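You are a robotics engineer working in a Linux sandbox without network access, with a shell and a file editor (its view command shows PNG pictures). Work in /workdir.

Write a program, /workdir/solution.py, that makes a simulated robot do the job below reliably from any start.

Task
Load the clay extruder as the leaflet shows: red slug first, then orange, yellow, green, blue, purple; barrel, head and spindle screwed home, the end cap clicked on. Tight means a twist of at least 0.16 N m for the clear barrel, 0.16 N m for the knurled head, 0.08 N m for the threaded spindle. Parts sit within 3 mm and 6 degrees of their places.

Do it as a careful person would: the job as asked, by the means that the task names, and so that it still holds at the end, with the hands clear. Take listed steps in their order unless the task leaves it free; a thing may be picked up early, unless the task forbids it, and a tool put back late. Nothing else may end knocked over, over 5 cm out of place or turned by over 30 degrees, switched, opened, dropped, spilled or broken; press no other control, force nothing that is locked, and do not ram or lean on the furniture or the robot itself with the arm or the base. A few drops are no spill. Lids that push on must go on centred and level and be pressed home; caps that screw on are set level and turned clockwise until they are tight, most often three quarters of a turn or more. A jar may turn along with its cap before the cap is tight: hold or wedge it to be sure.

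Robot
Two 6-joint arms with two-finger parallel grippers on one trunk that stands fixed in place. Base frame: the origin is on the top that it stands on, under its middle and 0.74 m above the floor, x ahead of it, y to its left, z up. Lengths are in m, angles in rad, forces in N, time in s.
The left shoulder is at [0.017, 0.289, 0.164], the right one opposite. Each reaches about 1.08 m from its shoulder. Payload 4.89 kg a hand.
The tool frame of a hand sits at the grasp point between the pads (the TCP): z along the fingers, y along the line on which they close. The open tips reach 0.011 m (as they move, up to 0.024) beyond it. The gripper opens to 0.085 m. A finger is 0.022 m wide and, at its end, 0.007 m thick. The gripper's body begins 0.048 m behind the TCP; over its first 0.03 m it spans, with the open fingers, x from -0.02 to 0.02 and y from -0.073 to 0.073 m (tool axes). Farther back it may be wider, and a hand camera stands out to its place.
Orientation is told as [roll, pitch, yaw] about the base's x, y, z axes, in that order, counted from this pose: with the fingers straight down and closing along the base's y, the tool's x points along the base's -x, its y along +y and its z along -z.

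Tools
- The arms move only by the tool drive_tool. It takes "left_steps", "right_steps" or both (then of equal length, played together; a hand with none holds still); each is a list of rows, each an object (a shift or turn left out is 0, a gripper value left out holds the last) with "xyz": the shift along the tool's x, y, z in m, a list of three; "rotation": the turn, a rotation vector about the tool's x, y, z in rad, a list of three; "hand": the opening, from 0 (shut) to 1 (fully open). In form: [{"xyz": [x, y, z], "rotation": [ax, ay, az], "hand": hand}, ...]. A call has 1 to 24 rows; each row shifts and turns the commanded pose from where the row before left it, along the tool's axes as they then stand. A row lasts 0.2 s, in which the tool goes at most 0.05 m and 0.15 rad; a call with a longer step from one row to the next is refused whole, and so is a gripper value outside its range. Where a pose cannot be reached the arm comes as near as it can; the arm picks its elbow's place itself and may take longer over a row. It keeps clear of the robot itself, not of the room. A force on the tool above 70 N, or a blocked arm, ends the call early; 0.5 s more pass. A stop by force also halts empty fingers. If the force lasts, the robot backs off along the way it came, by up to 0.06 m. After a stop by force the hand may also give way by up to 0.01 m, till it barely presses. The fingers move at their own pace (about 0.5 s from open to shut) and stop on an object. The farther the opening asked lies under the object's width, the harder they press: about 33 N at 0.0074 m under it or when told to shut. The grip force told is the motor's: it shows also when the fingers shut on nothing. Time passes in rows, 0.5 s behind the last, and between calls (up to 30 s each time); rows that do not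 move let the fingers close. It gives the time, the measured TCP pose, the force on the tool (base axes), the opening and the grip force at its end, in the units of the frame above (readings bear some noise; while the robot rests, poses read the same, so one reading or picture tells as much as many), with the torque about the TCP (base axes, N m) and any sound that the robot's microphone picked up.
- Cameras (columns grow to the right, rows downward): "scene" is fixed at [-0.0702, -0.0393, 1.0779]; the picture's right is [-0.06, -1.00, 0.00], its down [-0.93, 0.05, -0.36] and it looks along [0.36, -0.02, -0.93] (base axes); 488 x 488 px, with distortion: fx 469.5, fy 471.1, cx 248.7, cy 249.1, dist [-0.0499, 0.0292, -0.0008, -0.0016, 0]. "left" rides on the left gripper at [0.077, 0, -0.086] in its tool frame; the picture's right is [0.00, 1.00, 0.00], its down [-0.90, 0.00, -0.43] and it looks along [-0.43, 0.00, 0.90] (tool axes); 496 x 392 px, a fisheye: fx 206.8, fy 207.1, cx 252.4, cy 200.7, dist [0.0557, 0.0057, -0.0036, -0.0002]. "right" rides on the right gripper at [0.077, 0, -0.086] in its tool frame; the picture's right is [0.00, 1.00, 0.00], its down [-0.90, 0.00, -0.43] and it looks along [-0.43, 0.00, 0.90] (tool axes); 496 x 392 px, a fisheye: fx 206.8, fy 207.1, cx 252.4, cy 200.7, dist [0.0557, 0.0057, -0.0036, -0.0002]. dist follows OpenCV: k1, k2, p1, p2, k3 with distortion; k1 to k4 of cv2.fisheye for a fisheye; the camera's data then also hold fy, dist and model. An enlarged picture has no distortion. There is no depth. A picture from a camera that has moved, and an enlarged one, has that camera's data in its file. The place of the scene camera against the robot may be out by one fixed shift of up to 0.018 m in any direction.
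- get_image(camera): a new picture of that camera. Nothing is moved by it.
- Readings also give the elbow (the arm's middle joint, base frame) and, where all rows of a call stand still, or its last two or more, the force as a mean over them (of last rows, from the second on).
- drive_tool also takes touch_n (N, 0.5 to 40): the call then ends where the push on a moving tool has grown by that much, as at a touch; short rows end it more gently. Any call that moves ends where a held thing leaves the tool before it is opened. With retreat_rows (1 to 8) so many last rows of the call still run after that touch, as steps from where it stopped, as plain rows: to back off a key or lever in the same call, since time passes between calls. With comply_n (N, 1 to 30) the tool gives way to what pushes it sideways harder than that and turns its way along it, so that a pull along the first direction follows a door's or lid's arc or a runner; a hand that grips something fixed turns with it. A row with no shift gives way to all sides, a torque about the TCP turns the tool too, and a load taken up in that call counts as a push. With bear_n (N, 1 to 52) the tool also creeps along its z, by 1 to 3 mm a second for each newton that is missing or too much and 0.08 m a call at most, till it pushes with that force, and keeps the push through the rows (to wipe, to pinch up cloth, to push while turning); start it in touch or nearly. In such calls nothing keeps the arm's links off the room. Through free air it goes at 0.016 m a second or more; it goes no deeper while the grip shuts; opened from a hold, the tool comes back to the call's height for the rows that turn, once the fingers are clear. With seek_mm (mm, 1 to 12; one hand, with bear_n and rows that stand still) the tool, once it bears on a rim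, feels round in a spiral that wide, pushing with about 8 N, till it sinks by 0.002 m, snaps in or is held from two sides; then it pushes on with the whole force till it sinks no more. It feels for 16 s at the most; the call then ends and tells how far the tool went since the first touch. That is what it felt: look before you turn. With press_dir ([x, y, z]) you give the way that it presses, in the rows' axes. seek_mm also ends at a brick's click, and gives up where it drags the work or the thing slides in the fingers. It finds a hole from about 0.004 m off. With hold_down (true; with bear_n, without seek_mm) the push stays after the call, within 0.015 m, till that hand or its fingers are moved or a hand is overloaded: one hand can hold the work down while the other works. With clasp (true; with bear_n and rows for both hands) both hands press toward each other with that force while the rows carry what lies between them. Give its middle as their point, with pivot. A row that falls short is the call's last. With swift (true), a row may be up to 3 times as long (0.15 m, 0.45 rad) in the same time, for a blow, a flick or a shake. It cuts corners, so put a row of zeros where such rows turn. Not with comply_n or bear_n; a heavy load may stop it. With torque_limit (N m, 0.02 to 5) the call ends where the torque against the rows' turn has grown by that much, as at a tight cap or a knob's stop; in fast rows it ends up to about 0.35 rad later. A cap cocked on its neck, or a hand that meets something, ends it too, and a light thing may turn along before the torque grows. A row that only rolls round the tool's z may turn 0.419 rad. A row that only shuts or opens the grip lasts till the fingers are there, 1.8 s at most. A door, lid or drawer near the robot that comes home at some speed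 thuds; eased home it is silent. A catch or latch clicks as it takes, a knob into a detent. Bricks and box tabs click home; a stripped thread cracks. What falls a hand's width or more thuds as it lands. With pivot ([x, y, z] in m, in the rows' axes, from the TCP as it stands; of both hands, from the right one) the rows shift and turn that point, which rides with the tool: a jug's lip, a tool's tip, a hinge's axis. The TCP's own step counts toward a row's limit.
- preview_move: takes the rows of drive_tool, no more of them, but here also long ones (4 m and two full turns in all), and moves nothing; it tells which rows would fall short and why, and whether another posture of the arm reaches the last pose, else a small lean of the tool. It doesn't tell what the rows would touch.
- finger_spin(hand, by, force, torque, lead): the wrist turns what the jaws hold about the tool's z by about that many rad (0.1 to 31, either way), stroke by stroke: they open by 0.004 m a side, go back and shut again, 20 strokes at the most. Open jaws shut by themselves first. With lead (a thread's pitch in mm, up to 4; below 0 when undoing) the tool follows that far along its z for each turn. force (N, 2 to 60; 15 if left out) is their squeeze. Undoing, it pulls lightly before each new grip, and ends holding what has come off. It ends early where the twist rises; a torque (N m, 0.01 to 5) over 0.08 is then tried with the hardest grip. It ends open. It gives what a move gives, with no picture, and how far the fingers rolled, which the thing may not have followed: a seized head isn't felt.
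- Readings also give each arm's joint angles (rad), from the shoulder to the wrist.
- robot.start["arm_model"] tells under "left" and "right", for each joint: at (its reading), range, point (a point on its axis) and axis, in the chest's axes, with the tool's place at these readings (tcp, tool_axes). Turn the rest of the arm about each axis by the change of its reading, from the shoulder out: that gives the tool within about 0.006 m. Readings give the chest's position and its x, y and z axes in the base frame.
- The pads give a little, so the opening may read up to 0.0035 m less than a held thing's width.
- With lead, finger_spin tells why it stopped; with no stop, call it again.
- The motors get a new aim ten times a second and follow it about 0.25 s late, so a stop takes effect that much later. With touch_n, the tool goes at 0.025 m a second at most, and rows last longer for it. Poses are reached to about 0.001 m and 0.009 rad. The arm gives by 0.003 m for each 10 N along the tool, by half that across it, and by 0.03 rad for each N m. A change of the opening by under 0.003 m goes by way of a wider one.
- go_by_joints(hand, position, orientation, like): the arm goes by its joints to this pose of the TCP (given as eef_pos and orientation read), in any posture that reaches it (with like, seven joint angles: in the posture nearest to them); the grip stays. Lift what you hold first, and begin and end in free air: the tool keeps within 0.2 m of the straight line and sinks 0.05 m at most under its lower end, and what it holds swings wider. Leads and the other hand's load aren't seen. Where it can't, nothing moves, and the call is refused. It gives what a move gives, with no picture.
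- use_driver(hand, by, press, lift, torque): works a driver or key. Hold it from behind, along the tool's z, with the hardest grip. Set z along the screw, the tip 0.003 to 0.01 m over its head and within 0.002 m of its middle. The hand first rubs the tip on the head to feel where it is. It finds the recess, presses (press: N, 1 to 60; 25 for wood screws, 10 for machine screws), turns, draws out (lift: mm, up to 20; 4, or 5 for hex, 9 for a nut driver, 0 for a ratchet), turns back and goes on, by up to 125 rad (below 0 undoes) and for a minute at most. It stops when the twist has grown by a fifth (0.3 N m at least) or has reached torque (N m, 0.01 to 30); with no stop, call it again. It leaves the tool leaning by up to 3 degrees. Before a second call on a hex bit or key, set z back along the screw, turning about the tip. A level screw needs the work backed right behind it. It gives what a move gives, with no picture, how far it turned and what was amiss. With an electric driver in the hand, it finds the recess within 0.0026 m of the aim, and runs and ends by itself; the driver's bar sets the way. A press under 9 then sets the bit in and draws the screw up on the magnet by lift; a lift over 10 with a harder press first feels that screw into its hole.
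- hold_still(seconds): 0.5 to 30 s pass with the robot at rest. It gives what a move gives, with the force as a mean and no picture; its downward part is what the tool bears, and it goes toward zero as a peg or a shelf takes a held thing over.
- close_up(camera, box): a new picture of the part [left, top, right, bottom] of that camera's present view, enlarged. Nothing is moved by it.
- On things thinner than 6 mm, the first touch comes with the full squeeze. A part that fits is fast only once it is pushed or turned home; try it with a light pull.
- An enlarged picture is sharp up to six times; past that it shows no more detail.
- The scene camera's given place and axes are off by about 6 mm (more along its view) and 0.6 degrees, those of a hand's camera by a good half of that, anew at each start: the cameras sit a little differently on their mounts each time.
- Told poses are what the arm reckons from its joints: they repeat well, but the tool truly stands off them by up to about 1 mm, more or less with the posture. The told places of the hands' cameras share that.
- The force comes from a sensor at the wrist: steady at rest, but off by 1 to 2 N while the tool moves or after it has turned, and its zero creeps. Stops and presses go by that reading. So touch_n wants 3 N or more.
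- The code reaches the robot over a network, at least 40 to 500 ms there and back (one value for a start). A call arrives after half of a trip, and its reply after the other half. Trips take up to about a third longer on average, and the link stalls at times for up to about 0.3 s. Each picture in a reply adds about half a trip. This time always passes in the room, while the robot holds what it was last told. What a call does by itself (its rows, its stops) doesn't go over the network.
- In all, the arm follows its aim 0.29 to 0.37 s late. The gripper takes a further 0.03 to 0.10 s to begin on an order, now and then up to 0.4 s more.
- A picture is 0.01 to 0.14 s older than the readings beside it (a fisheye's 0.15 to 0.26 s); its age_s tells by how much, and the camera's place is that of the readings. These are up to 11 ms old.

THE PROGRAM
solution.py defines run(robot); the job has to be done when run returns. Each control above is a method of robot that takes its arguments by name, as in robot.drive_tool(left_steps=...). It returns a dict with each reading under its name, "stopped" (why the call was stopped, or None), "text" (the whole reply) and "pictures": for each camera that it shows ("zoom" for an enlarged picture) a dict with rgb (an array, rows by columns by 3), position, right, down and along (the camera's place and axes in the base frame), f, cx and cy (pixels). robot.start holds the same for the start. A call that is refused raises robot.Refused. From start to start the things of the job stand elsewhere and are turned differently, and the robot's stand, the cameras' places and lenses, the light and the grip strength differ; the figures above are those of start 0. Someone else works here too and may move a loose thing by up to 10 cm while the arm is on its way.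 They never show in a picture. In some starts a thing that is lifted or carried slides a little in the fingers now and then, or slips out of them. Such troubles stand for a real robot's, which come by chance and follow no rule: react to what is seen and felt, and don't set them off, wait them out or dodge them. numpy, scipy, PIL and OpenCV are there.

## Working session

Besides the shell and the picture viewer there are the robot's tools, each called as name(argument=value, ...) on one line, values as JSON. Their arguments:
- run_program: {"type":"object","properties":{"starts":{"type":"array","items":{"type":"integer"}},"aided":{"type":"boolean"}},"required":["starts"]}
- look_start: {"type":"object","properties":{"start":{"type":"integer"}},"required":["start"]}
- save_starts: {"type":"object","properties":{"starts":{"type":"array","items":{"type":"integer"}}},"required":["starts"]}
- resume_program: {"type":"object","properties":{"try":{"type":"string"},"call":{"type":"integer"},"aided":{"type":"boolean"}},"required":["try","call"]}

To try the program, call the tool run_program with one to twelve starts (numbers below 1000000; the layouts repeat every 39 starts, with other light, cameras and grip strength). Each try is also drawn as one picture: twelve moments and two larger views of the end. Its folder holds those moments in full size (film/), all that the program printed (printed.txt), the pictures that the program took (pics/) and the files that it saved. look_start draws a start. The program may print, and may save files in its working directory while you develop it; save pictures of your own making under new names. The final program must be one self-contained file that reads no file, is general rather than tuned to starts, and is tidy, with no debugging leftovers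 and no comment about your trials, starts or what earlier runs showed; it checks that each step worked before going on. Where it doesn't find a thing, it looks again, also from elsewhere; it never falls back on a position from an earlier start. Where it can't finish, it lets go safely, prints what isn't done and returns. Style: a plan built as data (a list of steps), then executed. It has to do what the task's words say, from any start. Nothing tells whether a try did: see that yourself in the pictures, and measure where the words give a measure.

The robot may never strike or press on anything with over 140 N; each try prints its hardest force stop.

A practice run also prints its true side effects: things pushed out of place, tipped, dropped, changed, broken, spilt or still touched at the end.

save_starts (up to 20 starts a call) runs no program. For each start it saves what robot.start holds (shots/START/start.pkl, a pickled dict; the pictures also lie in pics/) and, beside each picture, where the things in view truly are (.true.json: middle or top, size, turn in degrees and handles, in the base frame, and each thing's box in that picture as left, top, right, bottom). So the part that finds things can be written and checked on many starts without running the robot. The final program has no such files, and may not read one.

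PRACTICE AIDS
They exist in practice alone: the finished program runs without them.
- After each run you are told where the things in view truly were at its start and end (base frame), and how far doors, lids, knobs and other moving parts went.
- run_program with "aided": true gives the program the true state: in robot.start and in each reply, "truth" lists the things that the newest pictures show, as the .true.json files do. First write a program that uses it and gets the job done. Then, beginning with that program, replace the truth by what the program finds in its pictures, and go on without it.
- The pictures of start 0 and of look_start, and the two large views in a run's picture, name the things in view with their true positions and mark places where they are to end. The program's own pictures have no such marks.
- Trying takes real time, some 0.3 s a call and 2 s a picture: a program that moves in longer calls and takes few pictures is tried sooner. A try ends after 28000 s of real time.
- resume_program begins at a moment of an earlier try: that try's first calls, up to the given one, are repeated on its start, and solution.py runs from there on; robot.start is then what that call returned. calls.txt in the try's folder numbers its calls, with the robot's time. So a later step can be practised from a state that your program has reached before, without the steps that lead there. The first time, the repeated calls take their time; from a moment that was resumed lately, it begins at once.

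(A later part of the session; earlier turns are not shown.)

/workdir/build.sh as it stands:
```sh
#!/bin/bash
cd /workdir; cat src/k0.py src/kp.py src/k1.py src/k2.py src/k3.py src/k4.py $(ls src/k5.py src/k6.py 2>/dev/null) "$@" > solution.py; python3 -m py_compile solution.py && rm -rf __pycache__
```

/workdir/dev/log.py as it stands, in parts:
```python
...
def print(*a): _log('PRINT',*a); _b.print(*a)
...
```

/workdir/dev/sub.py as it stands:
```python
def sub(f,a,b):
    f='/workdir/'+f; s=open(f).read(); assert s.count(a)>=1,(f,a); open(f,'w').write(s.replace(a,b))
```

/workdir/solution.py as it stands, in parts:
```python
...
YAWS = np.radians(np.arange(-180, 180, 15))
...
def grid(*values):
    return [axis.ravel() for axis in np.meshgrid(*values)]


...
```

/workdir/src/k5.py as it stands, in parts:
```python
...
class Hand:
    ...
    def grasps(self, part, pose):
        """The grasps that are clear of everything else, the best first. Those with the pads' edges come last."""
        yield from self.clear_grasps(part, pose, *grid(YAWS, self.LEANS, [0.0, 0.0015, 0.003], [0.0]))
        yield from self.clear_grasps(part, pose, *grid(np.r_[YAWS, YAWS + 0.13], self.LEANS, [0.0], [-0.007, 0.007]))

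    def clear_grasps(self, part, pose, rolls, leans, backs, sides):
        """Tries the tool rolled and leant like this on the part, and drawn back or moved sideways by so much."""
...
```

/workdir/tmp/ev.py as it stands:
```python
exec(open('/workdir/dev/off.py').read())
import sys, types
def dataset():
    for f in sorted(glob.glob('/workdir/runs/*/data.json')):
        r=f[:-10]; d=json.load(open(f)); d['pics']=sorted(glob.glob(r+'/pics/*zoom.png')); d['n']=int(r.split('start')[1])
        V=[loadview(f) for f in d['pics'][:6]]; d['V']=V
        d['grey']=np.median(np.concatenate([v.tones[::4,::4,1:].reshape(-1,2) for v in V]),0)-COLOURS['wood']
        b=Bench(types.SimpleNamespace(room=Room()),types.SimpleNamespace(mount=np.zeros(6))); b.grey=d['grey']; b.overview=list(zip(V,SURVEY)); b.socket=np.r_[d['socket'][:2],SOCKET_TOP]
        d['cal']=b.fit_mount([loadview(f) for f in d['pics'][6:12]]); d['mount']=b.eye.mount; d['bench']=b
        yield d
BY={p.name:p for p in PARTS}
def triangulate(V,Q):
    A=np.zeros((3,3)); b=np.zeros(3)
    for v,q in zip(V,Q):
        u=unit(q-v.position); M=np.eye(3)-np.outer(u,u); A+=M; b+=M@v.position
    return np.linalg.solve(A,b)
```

```bash
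cd /workdir && cp -r src src_bak6 && python3 - <<'EOF'
import sys; sys.path.insert(0,'dev')
from sub import sub
sub('src/k5.py','''        yield from self.clear_grasps(part, pose, *grid(np.r_[YAWS, YAWS + 0.13], self.LEANS, [0.0], [-0.007, 0.007]))
''','''        rolls = np.r_[YAWS, YAWS + 0.13]
        yield from self.clear_grasps(part, pose, *grid(rolls, self.LEANS, [0.0, 0.003], [-0.007, 0.007]))
''')
EOF
./build.sh && python3 dev/fuzz.py x 31 | tail -1; grep -c "" solution.py; tail -3 solution.py
```

```text
1523
            print('Not done:', ', '.join(str(each) for each in LEAFLET if each not in fitter.done))
            return
    print('The extruder is loaded.')
Traceback (most recent call last):
  File "/workdir/dev/fuzz.py", line 39, in <module>
    for seed in (range(int(sys.argv[1]),int(sys.argv[2])) if len(sys.argv)==3 else map(int,sys.argv[2:])):
                       ~~~^^^^^^^^^^^^^
ValueError: invalid literal for int() with base 10: 'x'
```

```bash
cd /workdir && python3 dev/fuzz.py 31 32 | tail -1
```

```text
31 [ 0.26  -0.052] sim 439 cpu 23 []
```

run_program(starts=[201,205,209,213,218,221])

```text
start 201: the program ran to its end; ended at 1111 s after 524 calls; force stops 0; side effects: none; picture: runs/049_start201/film.png
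truly, at the start (base frame, m): brass die middle [0.142, 0.225, 0.006], turned -173.0 degrees; seal ring middle [0.426, 0.326, 0.004], turned -146.0 degrees; red clay slug middle [0.412, -0.036, 0.006], turned -7.0 degrees; orange clay slug middle [0.209, -0.095, 0.006], turned -58.0 degrees; yellow clay slug middle [0.522, -0.344, 0.006], turned -131.0 degrees; green clay slug middle [0.332, -0.01, 0.014], turned -42.0 degrees; blue clay slug middle [0.253, 0.053, 0.006], turned 19.0 degrees; purple clay slug middle [0.43, -0.33, 0.006], turned 120.0 degrees; white piston middle [0.143, -0.077, 0.008], turned 153.0 degrees; hand wheel middle [0.314, -0.453, 0.006], turned -142.0 degrees; clear barrel middle [0.441, -0.109, 0.056], turned -37.0 degrees; knurled head middle [0.334, 0.122, 0.011], turned -175.0 degrees; threaded spindle middle [0.445, -0.193, 0.058], turned -106.0 degrees; teal end cap middle [0.195, 0.106, 0.008], turned -92.0 degrees; extruder leaflet middle [0.614, -0.05, 0.133], turned -90.0 degrees; drilled pine block middle [0.445, -0.193, 0.018], turned -106.0 degrees
truly, at the end (base frame, m): seal ring middle [0.31, -0.05, 0.066], turned -161.0 degrees; red clay slug middle [0.31, -0.05, 0.076], turned 2.0 degrees; orange clay slug middle [0.31, -0.051, 0.088], turned -64.0 degrees; yellow clay slug middle [0.31, -0.05, 0.1], turned -83.0 degrees; green clay slug middle [0.309, -0.05, 0.112], turned -46.0 degrees; blue clay slug middle [0.31, -0.049, 0.124], turned 6.0 degrees; purple clay slug middle [0.309, -0.05, 0.136], turned 166.0 degrees; hand wheel middle [0.31, -0.05, 0.25], turned -67.0 degrees; clear barrel middle [0.31, -0.05, 0.108], turned -23.0 degrees; knurled head middle [0.31, -0.05, 0.164], turned 170.0 degrees; threaded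 spindle middle [0.31, -0.05, 0.213], turned -73.0 degrees; teal end cap middle [0.31, -0.05, 0.264], turned -77.0 degrees; drilled pine block middle [0.445, -0.193, 0.018], turned -106.0 degrees; extruder leaflet middle [0.614, -0.05, 0.133], turned -90.0 degrees; white glazed tile middle [0.28, -0.25, 0.003], turned -90.0 degrees; gear cover middle [0.28, 0.38, 0.013], turned -90.0 degrees
The extruder is loaded.

start 205: the program ran to its end; ended at 1270 s after 591 calls; force stops 0; side effects: none; picture: runs/049_start205/film.png
truly, at the start (base frame, m): brass die middle [0.199, -0.198, 0.006], turned -144.0 degrees; seal ring middle [0.338, 0.207, 0.004], turned -114.0 degrees; red clay slug middle [0.261, -0.026, 0.006], turned 0.0 degrees; orange clay slug middle [0.439, -0.338, 0.006], turned -117.0 degrees; yellow clay slug middle [0.223, -0.507, 0.006], turned 103.0 degrees; green clay slug middle [0.067, -0.208, 0.006], turned -151.0 degrees; blue clay slug middle [0.179, -0.368, 0.006], turned 128.0 degrees; purple clay slug middle [0.369, -0.033, 0.006], turned 121.0 degrees; white piston middle [0.405, -0.082, 0.008], turned -25.0 degrees; hand wheel middle [0.384, -0.406, 0.006], turned -172.0 degrees; clear barrel middle [0.128, -0.081, 0.056], turned 20.0 degrees; knurled head middle [0.314, 0.007, 0.011], turned -74.0 degrees; threaded spindle middle [0.441, -0.23, 0.058], turned -72.0 degrees; teal end cap middle [0.362, 0.057, 0.008], turned -84.0 degrees; extruder leaflet middle [0.596, -0.217, 0.133], turned -90.0 degrees; drilled pine block middle [0.441, -0.23, 0.018], turned -72.0 degrees
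truly, at the end (base frame, m): brass die middle [0.31, -0.15, 0.065], turned -144.0 degrees; seal ring middle [0.31, -0.151, 0.066], turned -143.0 degrees; red clay slug middle [0.31, -0.15, 0.076], turned -14.0 degrees; orange clay slug middle [0.311, -0.15, 0.088], turned -93.0 degrees; yellow clay slug middle [0.31, -0.15, 0.1], turned 80.0 degrees; green clay slug middle [0.31, -0.15, 0.112], turned 114.0 degrees; blue clay slug middle [0.309, -0.149, 0.124], turned -107.0 degrees; purple clay slug middle [0.31, -0.15, 0.136], turned 107.0 degrees; white piston middle [0.31, -0.15, 0.15], turned -25.0 degrees; hand wheel middle [0.31, -0.15, 0.25], turned -125.0 degrees; clear barrel middle [0.31, -0.15, 0.108], turned -9.0 degrees; knurled head middle [0.31, -0.15, 0.164], turned -93.0 degrees; threaded spindle middle [0.31, -0.15, 0.213], turned -58.0 degrees; teal end cap middle [0.31, -0.15, 0.264], turned -100.0 degrees; drilled pine block middle [0.441, -0.23, 0.018], turned -72.0 degrees; extruder leaflet middle [0.596, -0.217, 0.133], turned -90.0 degrees
make room for the green slug: the fingers missed the green slug
seat the hand wheel: it slipped out of the fingers
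The extruder is loaded.

start 209: the program ran to its end; ended at 1260 s after 607 calls; force stops 0; side effects: none; picture: runs/049_start209/film.png
truly, at the start (base frame, m): brass die middle [0.375, 0.084, 0.006], turned 35.0 degrees; seal ring middle [0.249, -0.001, 0.004], turned 43.0 degrees; red clay slug middle [0.024, -0.21, 0.006], turned 140.0 degrees; orange clay slug middle [0.131, -0.029, 0.006], turned -73.0 degrees; yellow clay slug middle [0.278, -0.363, 0.006], turned -39.0 degrees; green clay slug middle [0.079, -0.279, 0.006], turned 151.0 degrees; blue clay slug middle [0.296, 0.006, 0.006], turned -173.0 degrees; purple clay slug middle [0.046, -0.125, 0.006], turned 88.0 degrees; white piston middle [0.007, 0.123, 0.008], turned -17.0 degrees; hand wheel middle [0.354, -0.41, 0.006], turned 166.0 degrees; clear barrel middle [0.289, -0.205, 0.056], turned 50.0 degrees; knurled head middle [0.29, -0.128, 0.011], turned -2.0 degrees; threaded spindle middle [0.364, -0.161, 0.058], turned -108.0 degrees; teal end cap middle [0.186, 0.009, 0.008], turned -169.0 degrees; extruder leaflet middle [0.51, -0.094, 0.133], turned -90.0 degrees; drilled pine block middle [0.364, -0.161, 0.018], turned -108.0 degrees
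truly, at the end (base frame, m): brass die middle [0.211, -0.1, 0.065], turned 35.0 degrees; seal ring middle [0.21, -0.1, 0.066], turned 43.0 degrees; orange clay slug middle [0.21, -0.101, 0.088], turned -83.0 degrees; yellow clay slug middle [0.209, -0.1, 0.1], turned 14.0 degrees; blue clay slug middle [0.209, -0.099, 0.124], turned -177.0 degrees; hand wheel middle [0.21, -0.1, 0.25], turned -119.0 degrees; clear barrel middle [0.21, -0.1, 0.108], turned 80.0 degrees; knurled head middle [0.21, -0.1, 0.164], turned 48.0 degrees; threaded spindle middle [0.21, -0.1, 0.213], turned -99.0 degrees; teal end cap middle [0.21, -0.1, 0.264], turned 177.0 degrees; drilled pine block middle [0.364, -0.161, 0.018], turned -108.0 degrees; extruder leaflet middle [0.51, -0.094, 0.133], turned -90.0 degrees; white glazed tile middle [0.18, -0.3, 0.003], turned -90.0 degrees
The extruder is loaded.

start 213: the program ran to its end; ended at 1190 s after 527 calls; force stops 0; side effects: none; picture: runs/049_start213/film.png
truly, at the start (base frame, m): brass die middle [0.304, 0.155, 0.006], turned -70.0 degrees; seal ring middle [0.253, 0.106, 0.004], turned -88.0 degrees; red clay slug middle [0.189, -0.181, 0.006], turned 100.0 degrees; orange clay slug middle [0.185, -0.137, 0.006], turned -104.0 degrees; yellow clay slug middle [0.225, -0.079, 0.006], turned -37.0 degrees; green clay slug middle [0.411, -0.336, 0.006], turned -14.0 degrees; blue clay slug middle [0.085, -0.258, 0.006], turned 20.0 degrees; purple clay slug middle [0.451, -0.391, 0.006], turned 160.0 degrees; white piston middle [0.425, -0.038, 0.008], turned -161.0 degrees; hand wheel middle [0.305, -0.465, 0.006], turned -63.0 degrees; clear barrel middle [0.197, 0.247, 0.056], turned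 -55.0 degrees; knurled head middle [0.352, 0.053, 0.011], turned 151.0 degrees; threaded spindle middle [0.399, -0.183, 0.058], turned -123.0 degrees; teal end cap middle [0.254, -0.012, 0.008], turned 58.0 degrees; extruder leaflet middle [0.574, -0.101, 0.133], turned -90.0 degrees; drilled pine block middle [0.399, -0.183, 0.018], turned -123.0 degrees
truly, at the end (base frame, m): brass die middle [0.31, -0.1, 0.065], turned -85.0 degrees; seal ring middle [0.31, -0.1, 0.066], turned -119.0 degrees; red clay slug middle [0.31, -0.101, 0.076], turned 103.0 degrees; orange clay slug middle [0.31, -0.1, 0.088], turned -109.0 degrees; yellow clay slug middle [0.31, -0.099, 0.1], turned -44.0 degrees; green clay slug middle [0.31, -0.1, 0.112], turned 32.0 degrees; blue clay slug middle [0.31, -0.1, 0.124], turned 1.0 degrees; purple clay slug middle [0.311, -0.1, 0.136], turned -159.0 degrees; white piston middle [0.31, -0.1, 0.15], turned -166.0 degrees; hand wheel middle [0.311, -0.1, 0.25], turned -5.0 degrees; clear barrel middle [0.31, -0.1, 0.108], turned -85.0 degrees; knurled head middle [0.31, -0.1, 0.164], turned 138.0 degrees; threaded spindle middle [0.31, -0.1, 0.213], turned -102.0 degrees; teal end cap middle [0.31, -0.1, 0.264], turned 27.0 degrees; drilled pine block middle [0.399, -0.183, 0.018], turned -123.0 degrees; extruder leaflet middle [0.574, -0.101, 0.133], turned -90.0 degrees
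The extruder is loaded.

start 218: the program ran to its end; ended at 1119 s after 547 calls; force stops 0; side effects: none; picture: runs/049_start218/film.png
truly, at the start (base frame, m): brass die middle [0.235, 0.126, 0.006], turned 178.0 degrees; seal ring middle [0.292, 0.141, 0.004], turned 77.0 degrees; red clay slug middle [0.164, -0.2, 0.006], turned -64.0 degrees; orange clay slug middle [0.214, 0.051, 0.006], turned -83.0 degrees; yellow clay slug middle [0.436, -0.398, 0.006], turned -80.0 degrees; green clay slug middle [0.319, -0.434, 0.006], turned 49.0 degrees; blue clay slug middle [0.27, -0.279, 0.012], turned 21.0 degrees; purple clay slug middle [0.495, -0.331, 0.006], turned 49.0 degrees; white piston middle [0.419, 0.046, 0.008], turned 79.0 degrees; hand wheel middle [0.431, -0.33, 0.006], turned -98.0 degrees; clear barrel middle [0.404, -0.087, 0.056], turned 1.0 degrees; knurled head middle [0.275, 0.017, 0.011], turned 148.0 degrees; threaded spindle middle [0.426, -0.252, 0.058], turned -73.0 degrees; teal end cap middle [0.369, 0.054, 0.008], turned 160.0 degrees; extruder leaflet middle [0.59, -0.066, 0.133], turned -88.0 degrees; drilled pine block middle [0.426, -0.252, 0.018], turned -73.0 degrees
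truly, at the end (base frame, m): brass die middle [0.31, -0.1, 0.065], turned 148.0 degrees; seal ring middle [0.31, -0.099, 0.066], turned 62.0 degrees; red clay slug middle [0.309, -0.1, 0.076], turned -56.0 degrees; orange clay slug middle [0.31, -0.101, 0.088], turned -114.0 degrees; yellow clay slug middle [0.31, -0.1, 0.1], turned -39.0 degrees; green clay slug middle [0.309, -0.099, 0.112], turned 107.0 degrees; blue clay slug middle [0.31, -0.1, 0.124], turned 56.0 degrees; purple clay slug middle [0.309, -0.099, 0.136], turned 91.0 degrees; white piston middle [0.31, -0.1, 0.15], turned 84.0 degrees; hand wheel middle [0.31, -0.1, 0.25], turned -53.0 degrees; clear barrel middle [0.31, -0.1, 0.108], turned 1.0 degrees; knurled head middle [0.31, -0.1, 0.164], turned 132.0 degrees; threaded spindle middle [0.31, -0.1, 0.213], turned -38.0 degrees; teal end cap middle [0.31, -0.1, 0.264], turned 145.0 degrees; drilled pine block middle [0.426, -0.252, 0.018], turned -73.0 degrees; extruder leaflet middle [0.59, -0.066, 0.133], turned -88.0 degrees
screw on the head: it slipped out of the fingers
The extruder is loaded.

start 221: the program ran to its end; ended at 1066 s after 542 calls; force stops 0; side effects: none; picture: runs/049_start221/film.png
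truly, at the start (base frame, m): brass die middle [0.326, 0.221, 0.006], turned -94.0 degrees; seal ring middle [0.439, 0.189, 0.004], turned -179.0 degrees; red clay slug middle [0.287, 0.047, 0.006], turned 105.0 degrees; orange clay slug middle [0.193, 0.094, 0.006], turned -153.0 degrees; yellow clay slug middle [0.251, 0.001, 0.006], turned 0.0 degrees; green clay slug middle [0.13, -0.069, 0.006], turned 32.0 degrees; blue clay slug middle [0.414, -0.408, 0.006], turned -140.0 degrees; purple clay slug middle [0.468, -0.238, 0.006], turned 93.0 degrees; white piston middle [0.376, 0.193, 0.008], turned 109.0 degrees; hand wheel middle [0.426, -0.338, 0.006], turned 109.0 degrees; clear barrel middle [0.089, 0.039, 0.056], turned 59.0 degrees; knurled head middle [0.394, 0.083, 0.011], turned 14.0 degrees; threaded spindle middle [0.401, -0.219, 0.058], turned -111.0 degrees; teal end cap middle [0.398, -0.026, 0.008], turned -116.0 degrees; extruder leaflet middle [0.617, -0.063, 0.133], turned -93.0 degrees; drilled pine block middle [0.401, -0.219, 0.018], turned -111.0 degrees
truly, at the end (base frame, m): brass die middle [0.31, -0.049, 0.065], turned -109.0 degrees; seal ring middle [0.31, -0.05, 0.066], turned 166.0 degrees; red clay slug middle [0.31, -0.049, 0.076], turned 85.0 degrees; orange clay slug middle [0.31, -0.05, 0.088], turned -167.0 degrees; yellow clay slug middle [0.31, -0.049, 0.1], turned -16.0 degrees; green clay slug middle [0.31, -0.05, 0.112], turned 15.0 degrees; blue clay slug middle [0.31, -0.05, 0.124], turned -89.0 degrees; purple clay slug middle [0.309, -0.049, 0.136], turned 125.0 degrees; white piston middle [0.31, -0.05, 0.15], turned 99.0 degrees; hand wheel middle [0.31, -0.05, 0.25], turned 155.0 degrees; clear barrel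 middle [0.31, -0.05, 0.108], turned 29.0 degrees; knurled head middle [0.31, -0.05, 0.164], turned -9.0 degrees; threaded spindle middle [0.31, -0.05, 0.213], turned -76.0 degrees; teal end cap middle [0.31, -0.05, 0.264], turned -116.0 degrees; drilled pine block middle [0.401, -0.219, 0.018], turned -111.0 degrees; extruder leaflet middle [0.617, -0.063, 0.133], turned -93.0 degrees
screw on the head: the head is no longer where it was
The extruder is loaded.
```

View /workdir/runs/049_start205/film.png

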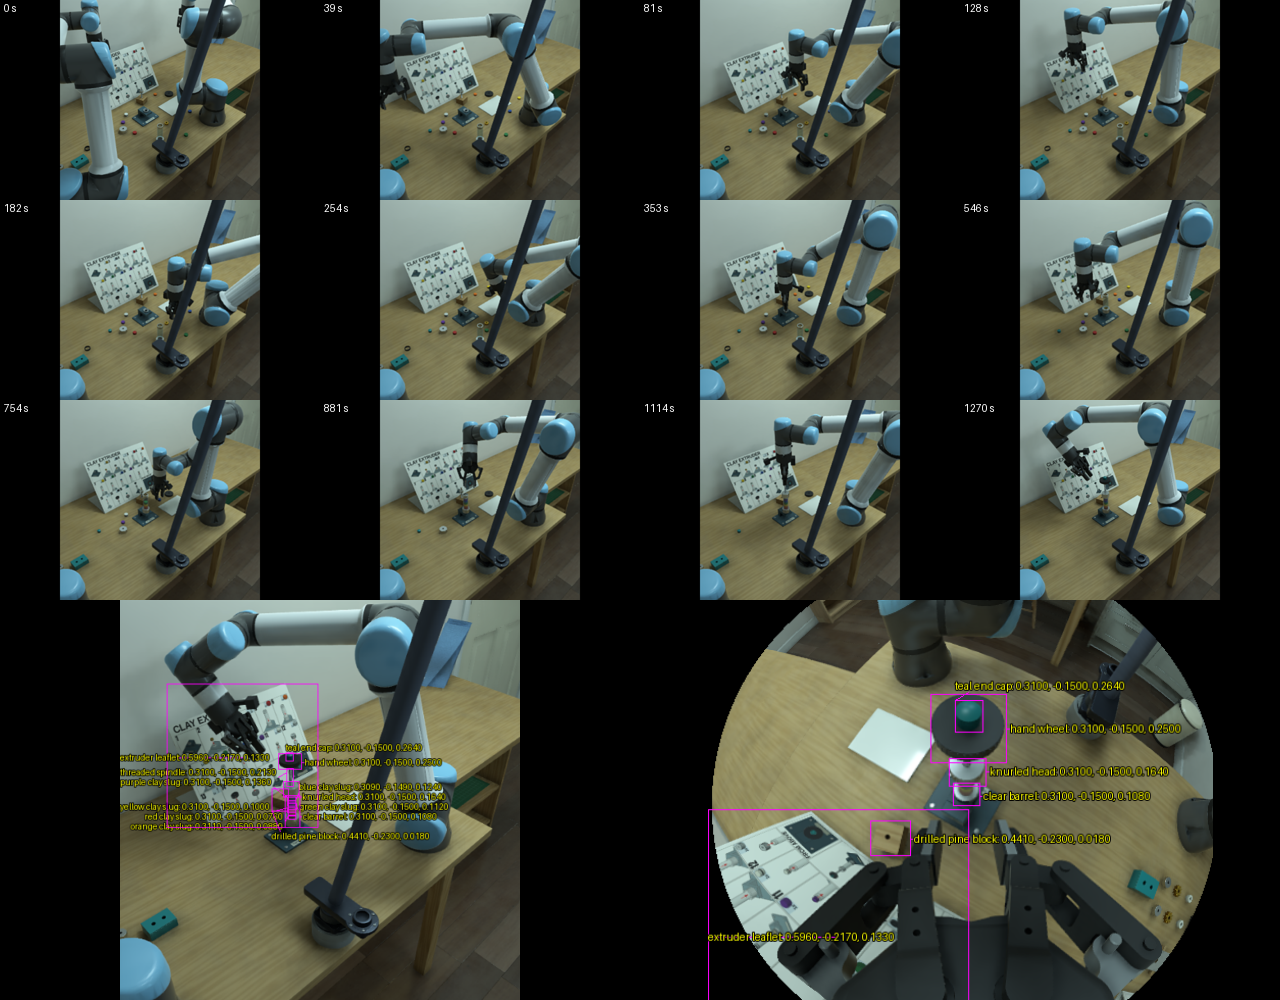

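View /workdir/runs/049_start218/film.png

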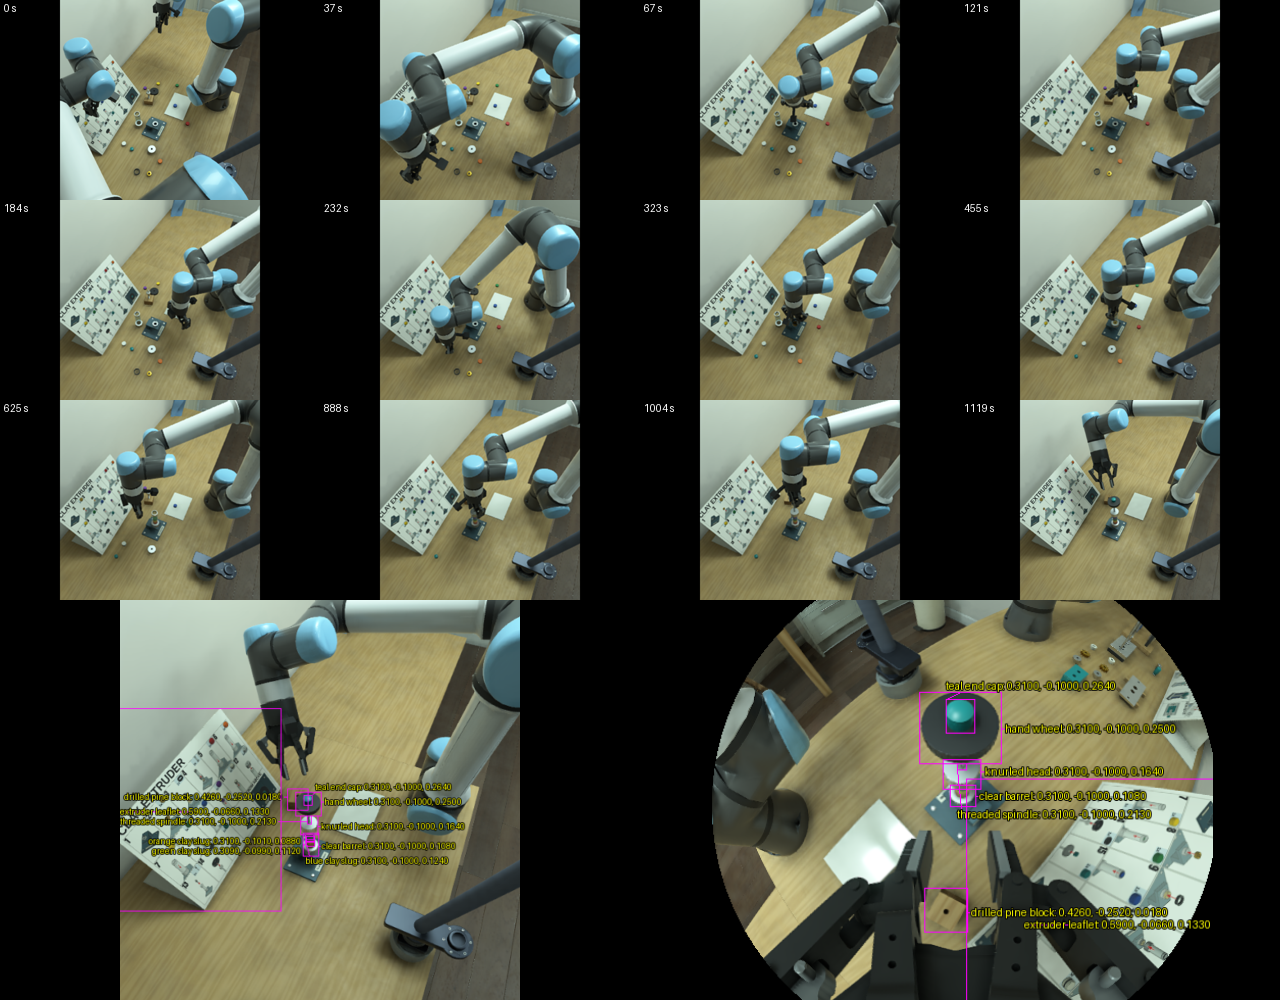

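```bash
cd /workdir; ls runs/049_start205; grep -n -i "finger_spin" runs/049_start205/calls.txt | cut -c1-300; tail -5 runs/049_start205/calls.txt | cut -c1-250
```

```text
calls.txt
film
film.png
pics
printed.txt
solution.py
241:241 518.8 s finger_spin
242:242 539.2 s finger_spin
482:482 988.2 s finger_spin
483:483 1012.4 s finger_spin
510:510 1114.1 s finger_spin
511:511 1135.4 s finger_spin
587 1264.8 s hold_still
588 1265.3 s close_up
589 1268.3 s drive_tool
590 1269.7 s hold_still
591 1270.1 s close_up
```

```bash
cd /workdir && grep -rhoi "heard:[^\"\\]*" runs/0{24,25,28,32,42,46}_*/log.txt | cut -c1-60 | sort | uniq -c | sort -rn | head; grep -rh "rose to the torque" runs/046_*/log.txt | cut -c1-700 | head -4; ls tmp | grep -i leaf; ls runs/00[1-6]*/ | head -40
```

```text
     46 heard: snap | stopped in row 4 : TOUCH; 
     18 heard: thud
      2 heard: thud | stopped in row 3 : the held thing left the too
      1 heard: thud | stopped in row 9 : the held thing left the too
      1 heard: snap | stopped in row 10 : TOUCH; 
 454.2    call 245 finger_spin [ 0.26   -0.0497  0.1581] F [-3.6, 1.5, -0.9] op 0.0431 fingers rolled: 18.448 | strokes: 8 | stopped: the twist at the wrist rose to the torque asked for
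 908.1    call 504 finger_spin [ 0.2602 -0.05    0.1816] F [3.5, -1.8, 0.0] op 0.0588 fingers rolled: 1.815 | strokes: 3 | stopped: the twist at the wrist rose to the torque asked for
1023.5    call 529 finger_spin [ 0.2602 -0.0498  0.2565] F [3.1, -1.4, 0.6] op 0.0328 fingers rolled: 0.681 | strokes: 2 | stopped: the twist at the wrist rose to the torque asked for
 450.9    call 234 finger_spin [ 0.2612 -0.0491  0.1594] F [1.5, -2.2, -1.2] op 0.0432 fingers rolled: 18.466 | strokes: 8 | stopped: the twist at the wrist rose to the torque asked for
runs/001_start0/:
calls.txt
film
film.png
pics
printed.txt
solution.py

runs/003_start0/:
calls.txt
film
film.png
pics
printed.txt
solution.py

runs/005_start0/:
calls.txt
film
film.png
pics
printed.txt
solution.py

runs/006_start0/:
film
film.png
pics
printed.txt
solution.py
```

```bash
cd /workdir && ls -la runs/00[1-5]_start0/pics | head -60; sed -n 1,40p runs/001_start0/solution.py
```

```text
runs/001_start0/pics:
total 4784
drwxr-xr-x 2 agent agent   4096 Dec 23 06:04 .
drwxr-xr-x 4 agent agent   4096 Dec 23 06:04 ..
-rw-r--r-- 1 agent agent    272 Jan  1  1970 000_left.json
-rw-r--r-- 1 agent agent 271683 Jan  1  1970 000_left.png
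-rw-r--r-- 1 agent agent    274 Jan  1  1970 000_right.json
-rw-r--r-- 1 agent agent 259098 Jan  1  1970 000_right.png
-rw-r--r-- 1 agent agent    280 Jan  1  1970 000_scene.json
-rw-r--r-- 1 agent agent 354397 Jan  1  1970 000_scene.png
-rw-r--r-- 1 agent agent    201 Jan  1  1970 001_zoom.json
-rw-r--r-- 1 agent agent 361050 Jan  1  1970 001_zoom.png
-rw-r--r-- 1 agent agent    201 Jan  1  1970 002_zoom.json
-rw-r--r-- 1 agent agent 345946 Jan  1  1970 002_zoom.png
-rw-r--r-- 1 agent agent    201 Jan  1  1970 003_zoom.json
-rw-r--r-- 1 agent agent 340716 Jan  1  1970 003_zoom.png
-rw-r--r-- 1 agent agent    202 Jan  1  1970 004_zoom.json
-rw-r--r-- 1 agent agent 345365 Jan  1  1970 004_zoom.png
-rw-r--r-- 1 agent agent    201 Jan  1  1970 005_zoom.json
-rw-r--r-- 1 agent agent 335034 Jan  1  1970 005_zoom.png
-rw-r--r-- 1 agent agent    201 Jan  1  1970 006_zoom.json
-rw-r--r-- 1 agent agent 326739 Jan  1  1970 006_zoom.png
-rw-r--r-- 1 agent agent    202 Jan  1  1970 007_zoom.json
-rw-r--r-- 1 agent agent 329335 Jan  1  1970 007_zoom.png
-rw-r--r-- 1 agent agent    201 Jan  1  1970 008_zoom.json
-rw-r--r-- 1 agent agent 307958 Jan  1  1970 008_zoom.png
-rw-r--r-- 1 agent agent    202 Jan  1  1970 009_zoom.json
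-rw-r--r-- 1 agent agent 300646 Jan  1  1970 009_zoom.png
-rw-r--r-- 1 agent agent    199 Jan  1  1970 010_zoom.json
-rw-r--r-- 1 agent agent 301090 Jan  1  1970 010_zoom.png
-rw-r--r-- 1 agent agent    200 Jan  1  1970 011_zoom.json
-rw-r--r-- 1 agent agent 297001 Jan  1  1970 011_zoom.png
-rw-r--r-- 1 agent agent    202 Jan  1  1970 012_zoom.json
-rw-r--r-- 1 agent agent 315993 Jan  1  1970 012_zoom.png

runs/003_start0/pics:
total 5556
drwxr-xr-x 2 agent agent   4096 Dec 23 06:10 .
drwxr-xr-x 4 agent agent   4096 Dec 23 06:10 ..
-rw-r--r-- 1 agent agent    272 Jan  1  1970 000_left.json
-rw-r--r-- 1 agent agent 271683 Jan  1  1970 000_left.png
-rw-r--r-- 1 agent agent    274 Jan  1  1970 000_right.json
-rw-r--r-- 1 agent agent 259098 Jan  1  1970 000_right.png
-rw-r--r-- 1 agent agent    280 Jan  1  1970 000_scene.json
-rw-r--r-- 1 agent agent 354397 Jan  1  1970 000_scene.png
-rw-r--r-- 1 agent agent    270 Jan  1  1970 004_right.json
-rw-r--r-- 1 agent agent 270557 Jan  1  1970 004_right.png
-rw-r--r-- 1 agent agent    197 Jan  1  1970 005_zoom.json
-rw-r--r-- 1 agent agent 300412 Jan  1  1970 005_zoom.png
-rw-r--r-- 1 agent agent    193 Jan  1  1970 008_zoom.json
-rw-r--r-- 1 agent agent 296061 Jan  1  1970 008_zoom.png
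-rw-r--r-- 1 agent agent    194 Jan  1  1970 010_zoom.json
-rw-r--r-- 1 agent agent 295281 Jan  1  1970 010_zoom.png
-rw-r--r-- 1 agent agent    196 Jan  1  1970 012_zoom.json
-rw-r--r-- 1 agent agent 315943 Jan  1  1970 012_zoom.png
-rw-r--r-- 1 agent agent    199 Jan  1  1970 015_zoom.json
-rw-r--r-- 1 agent agent 295831 Jan  1  1970 015_zoom.png
-rw-r--r-- 1 agent agent    197 Jan  1  1970 017_zoom.json
-rw-r--r-- 1 agent agent 295146 Jan  1  1970 017_zoom.png
-rw-r--r-- 1 agent agent    194 Jan  1  1970 022_zoom.json
import pickle, numpy as np
from PIL import Image
def run(robot):
    s = robot.start
    for k,v in s.items():
        if k!='pictures': print(k, v)
    for k,p in s['pictures'].items():
        print(k, {a:b for a,b in p.items() if a!='rgb'})
    boxes = [[160,100,370,235],[165,120,240,195],[225,120,300,195],[290,120,365,195],[165,160,240,235],[225,160,300,235],[290,160,365,235],[205,270,285,350],[135,300,215,380],[60,240,160,340],[160,225,240,305],[290,220,400,330]]
    for i,b in enumerate(boxes):
        r = robot.close_up(camera='scene', box=b)
        p = r['pictures']['zoom']
        print(i, p['rgb'].shape, {a:b for a,b in p.items() if a!='rgb'})
        if i==0: print(r['text']); print(r.keys())
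```

```bash
cd /workdir && python3 - <<'EOF'
from PIL import Image
ims=[Image.open(f'runs/001_start0/pics/00{i}_zoom.png') for i in range(2,8)]
w,h=ims[0].size; print(w,h)
s=Image.new('RGB',(3*w,2*h))
for i,m in enumerate(ims): s.paste(m,((i%3)*w,(i//3)*h))
s.save('tmp/leaflet_sheet.png')
EOF
```

```text
488 488
```

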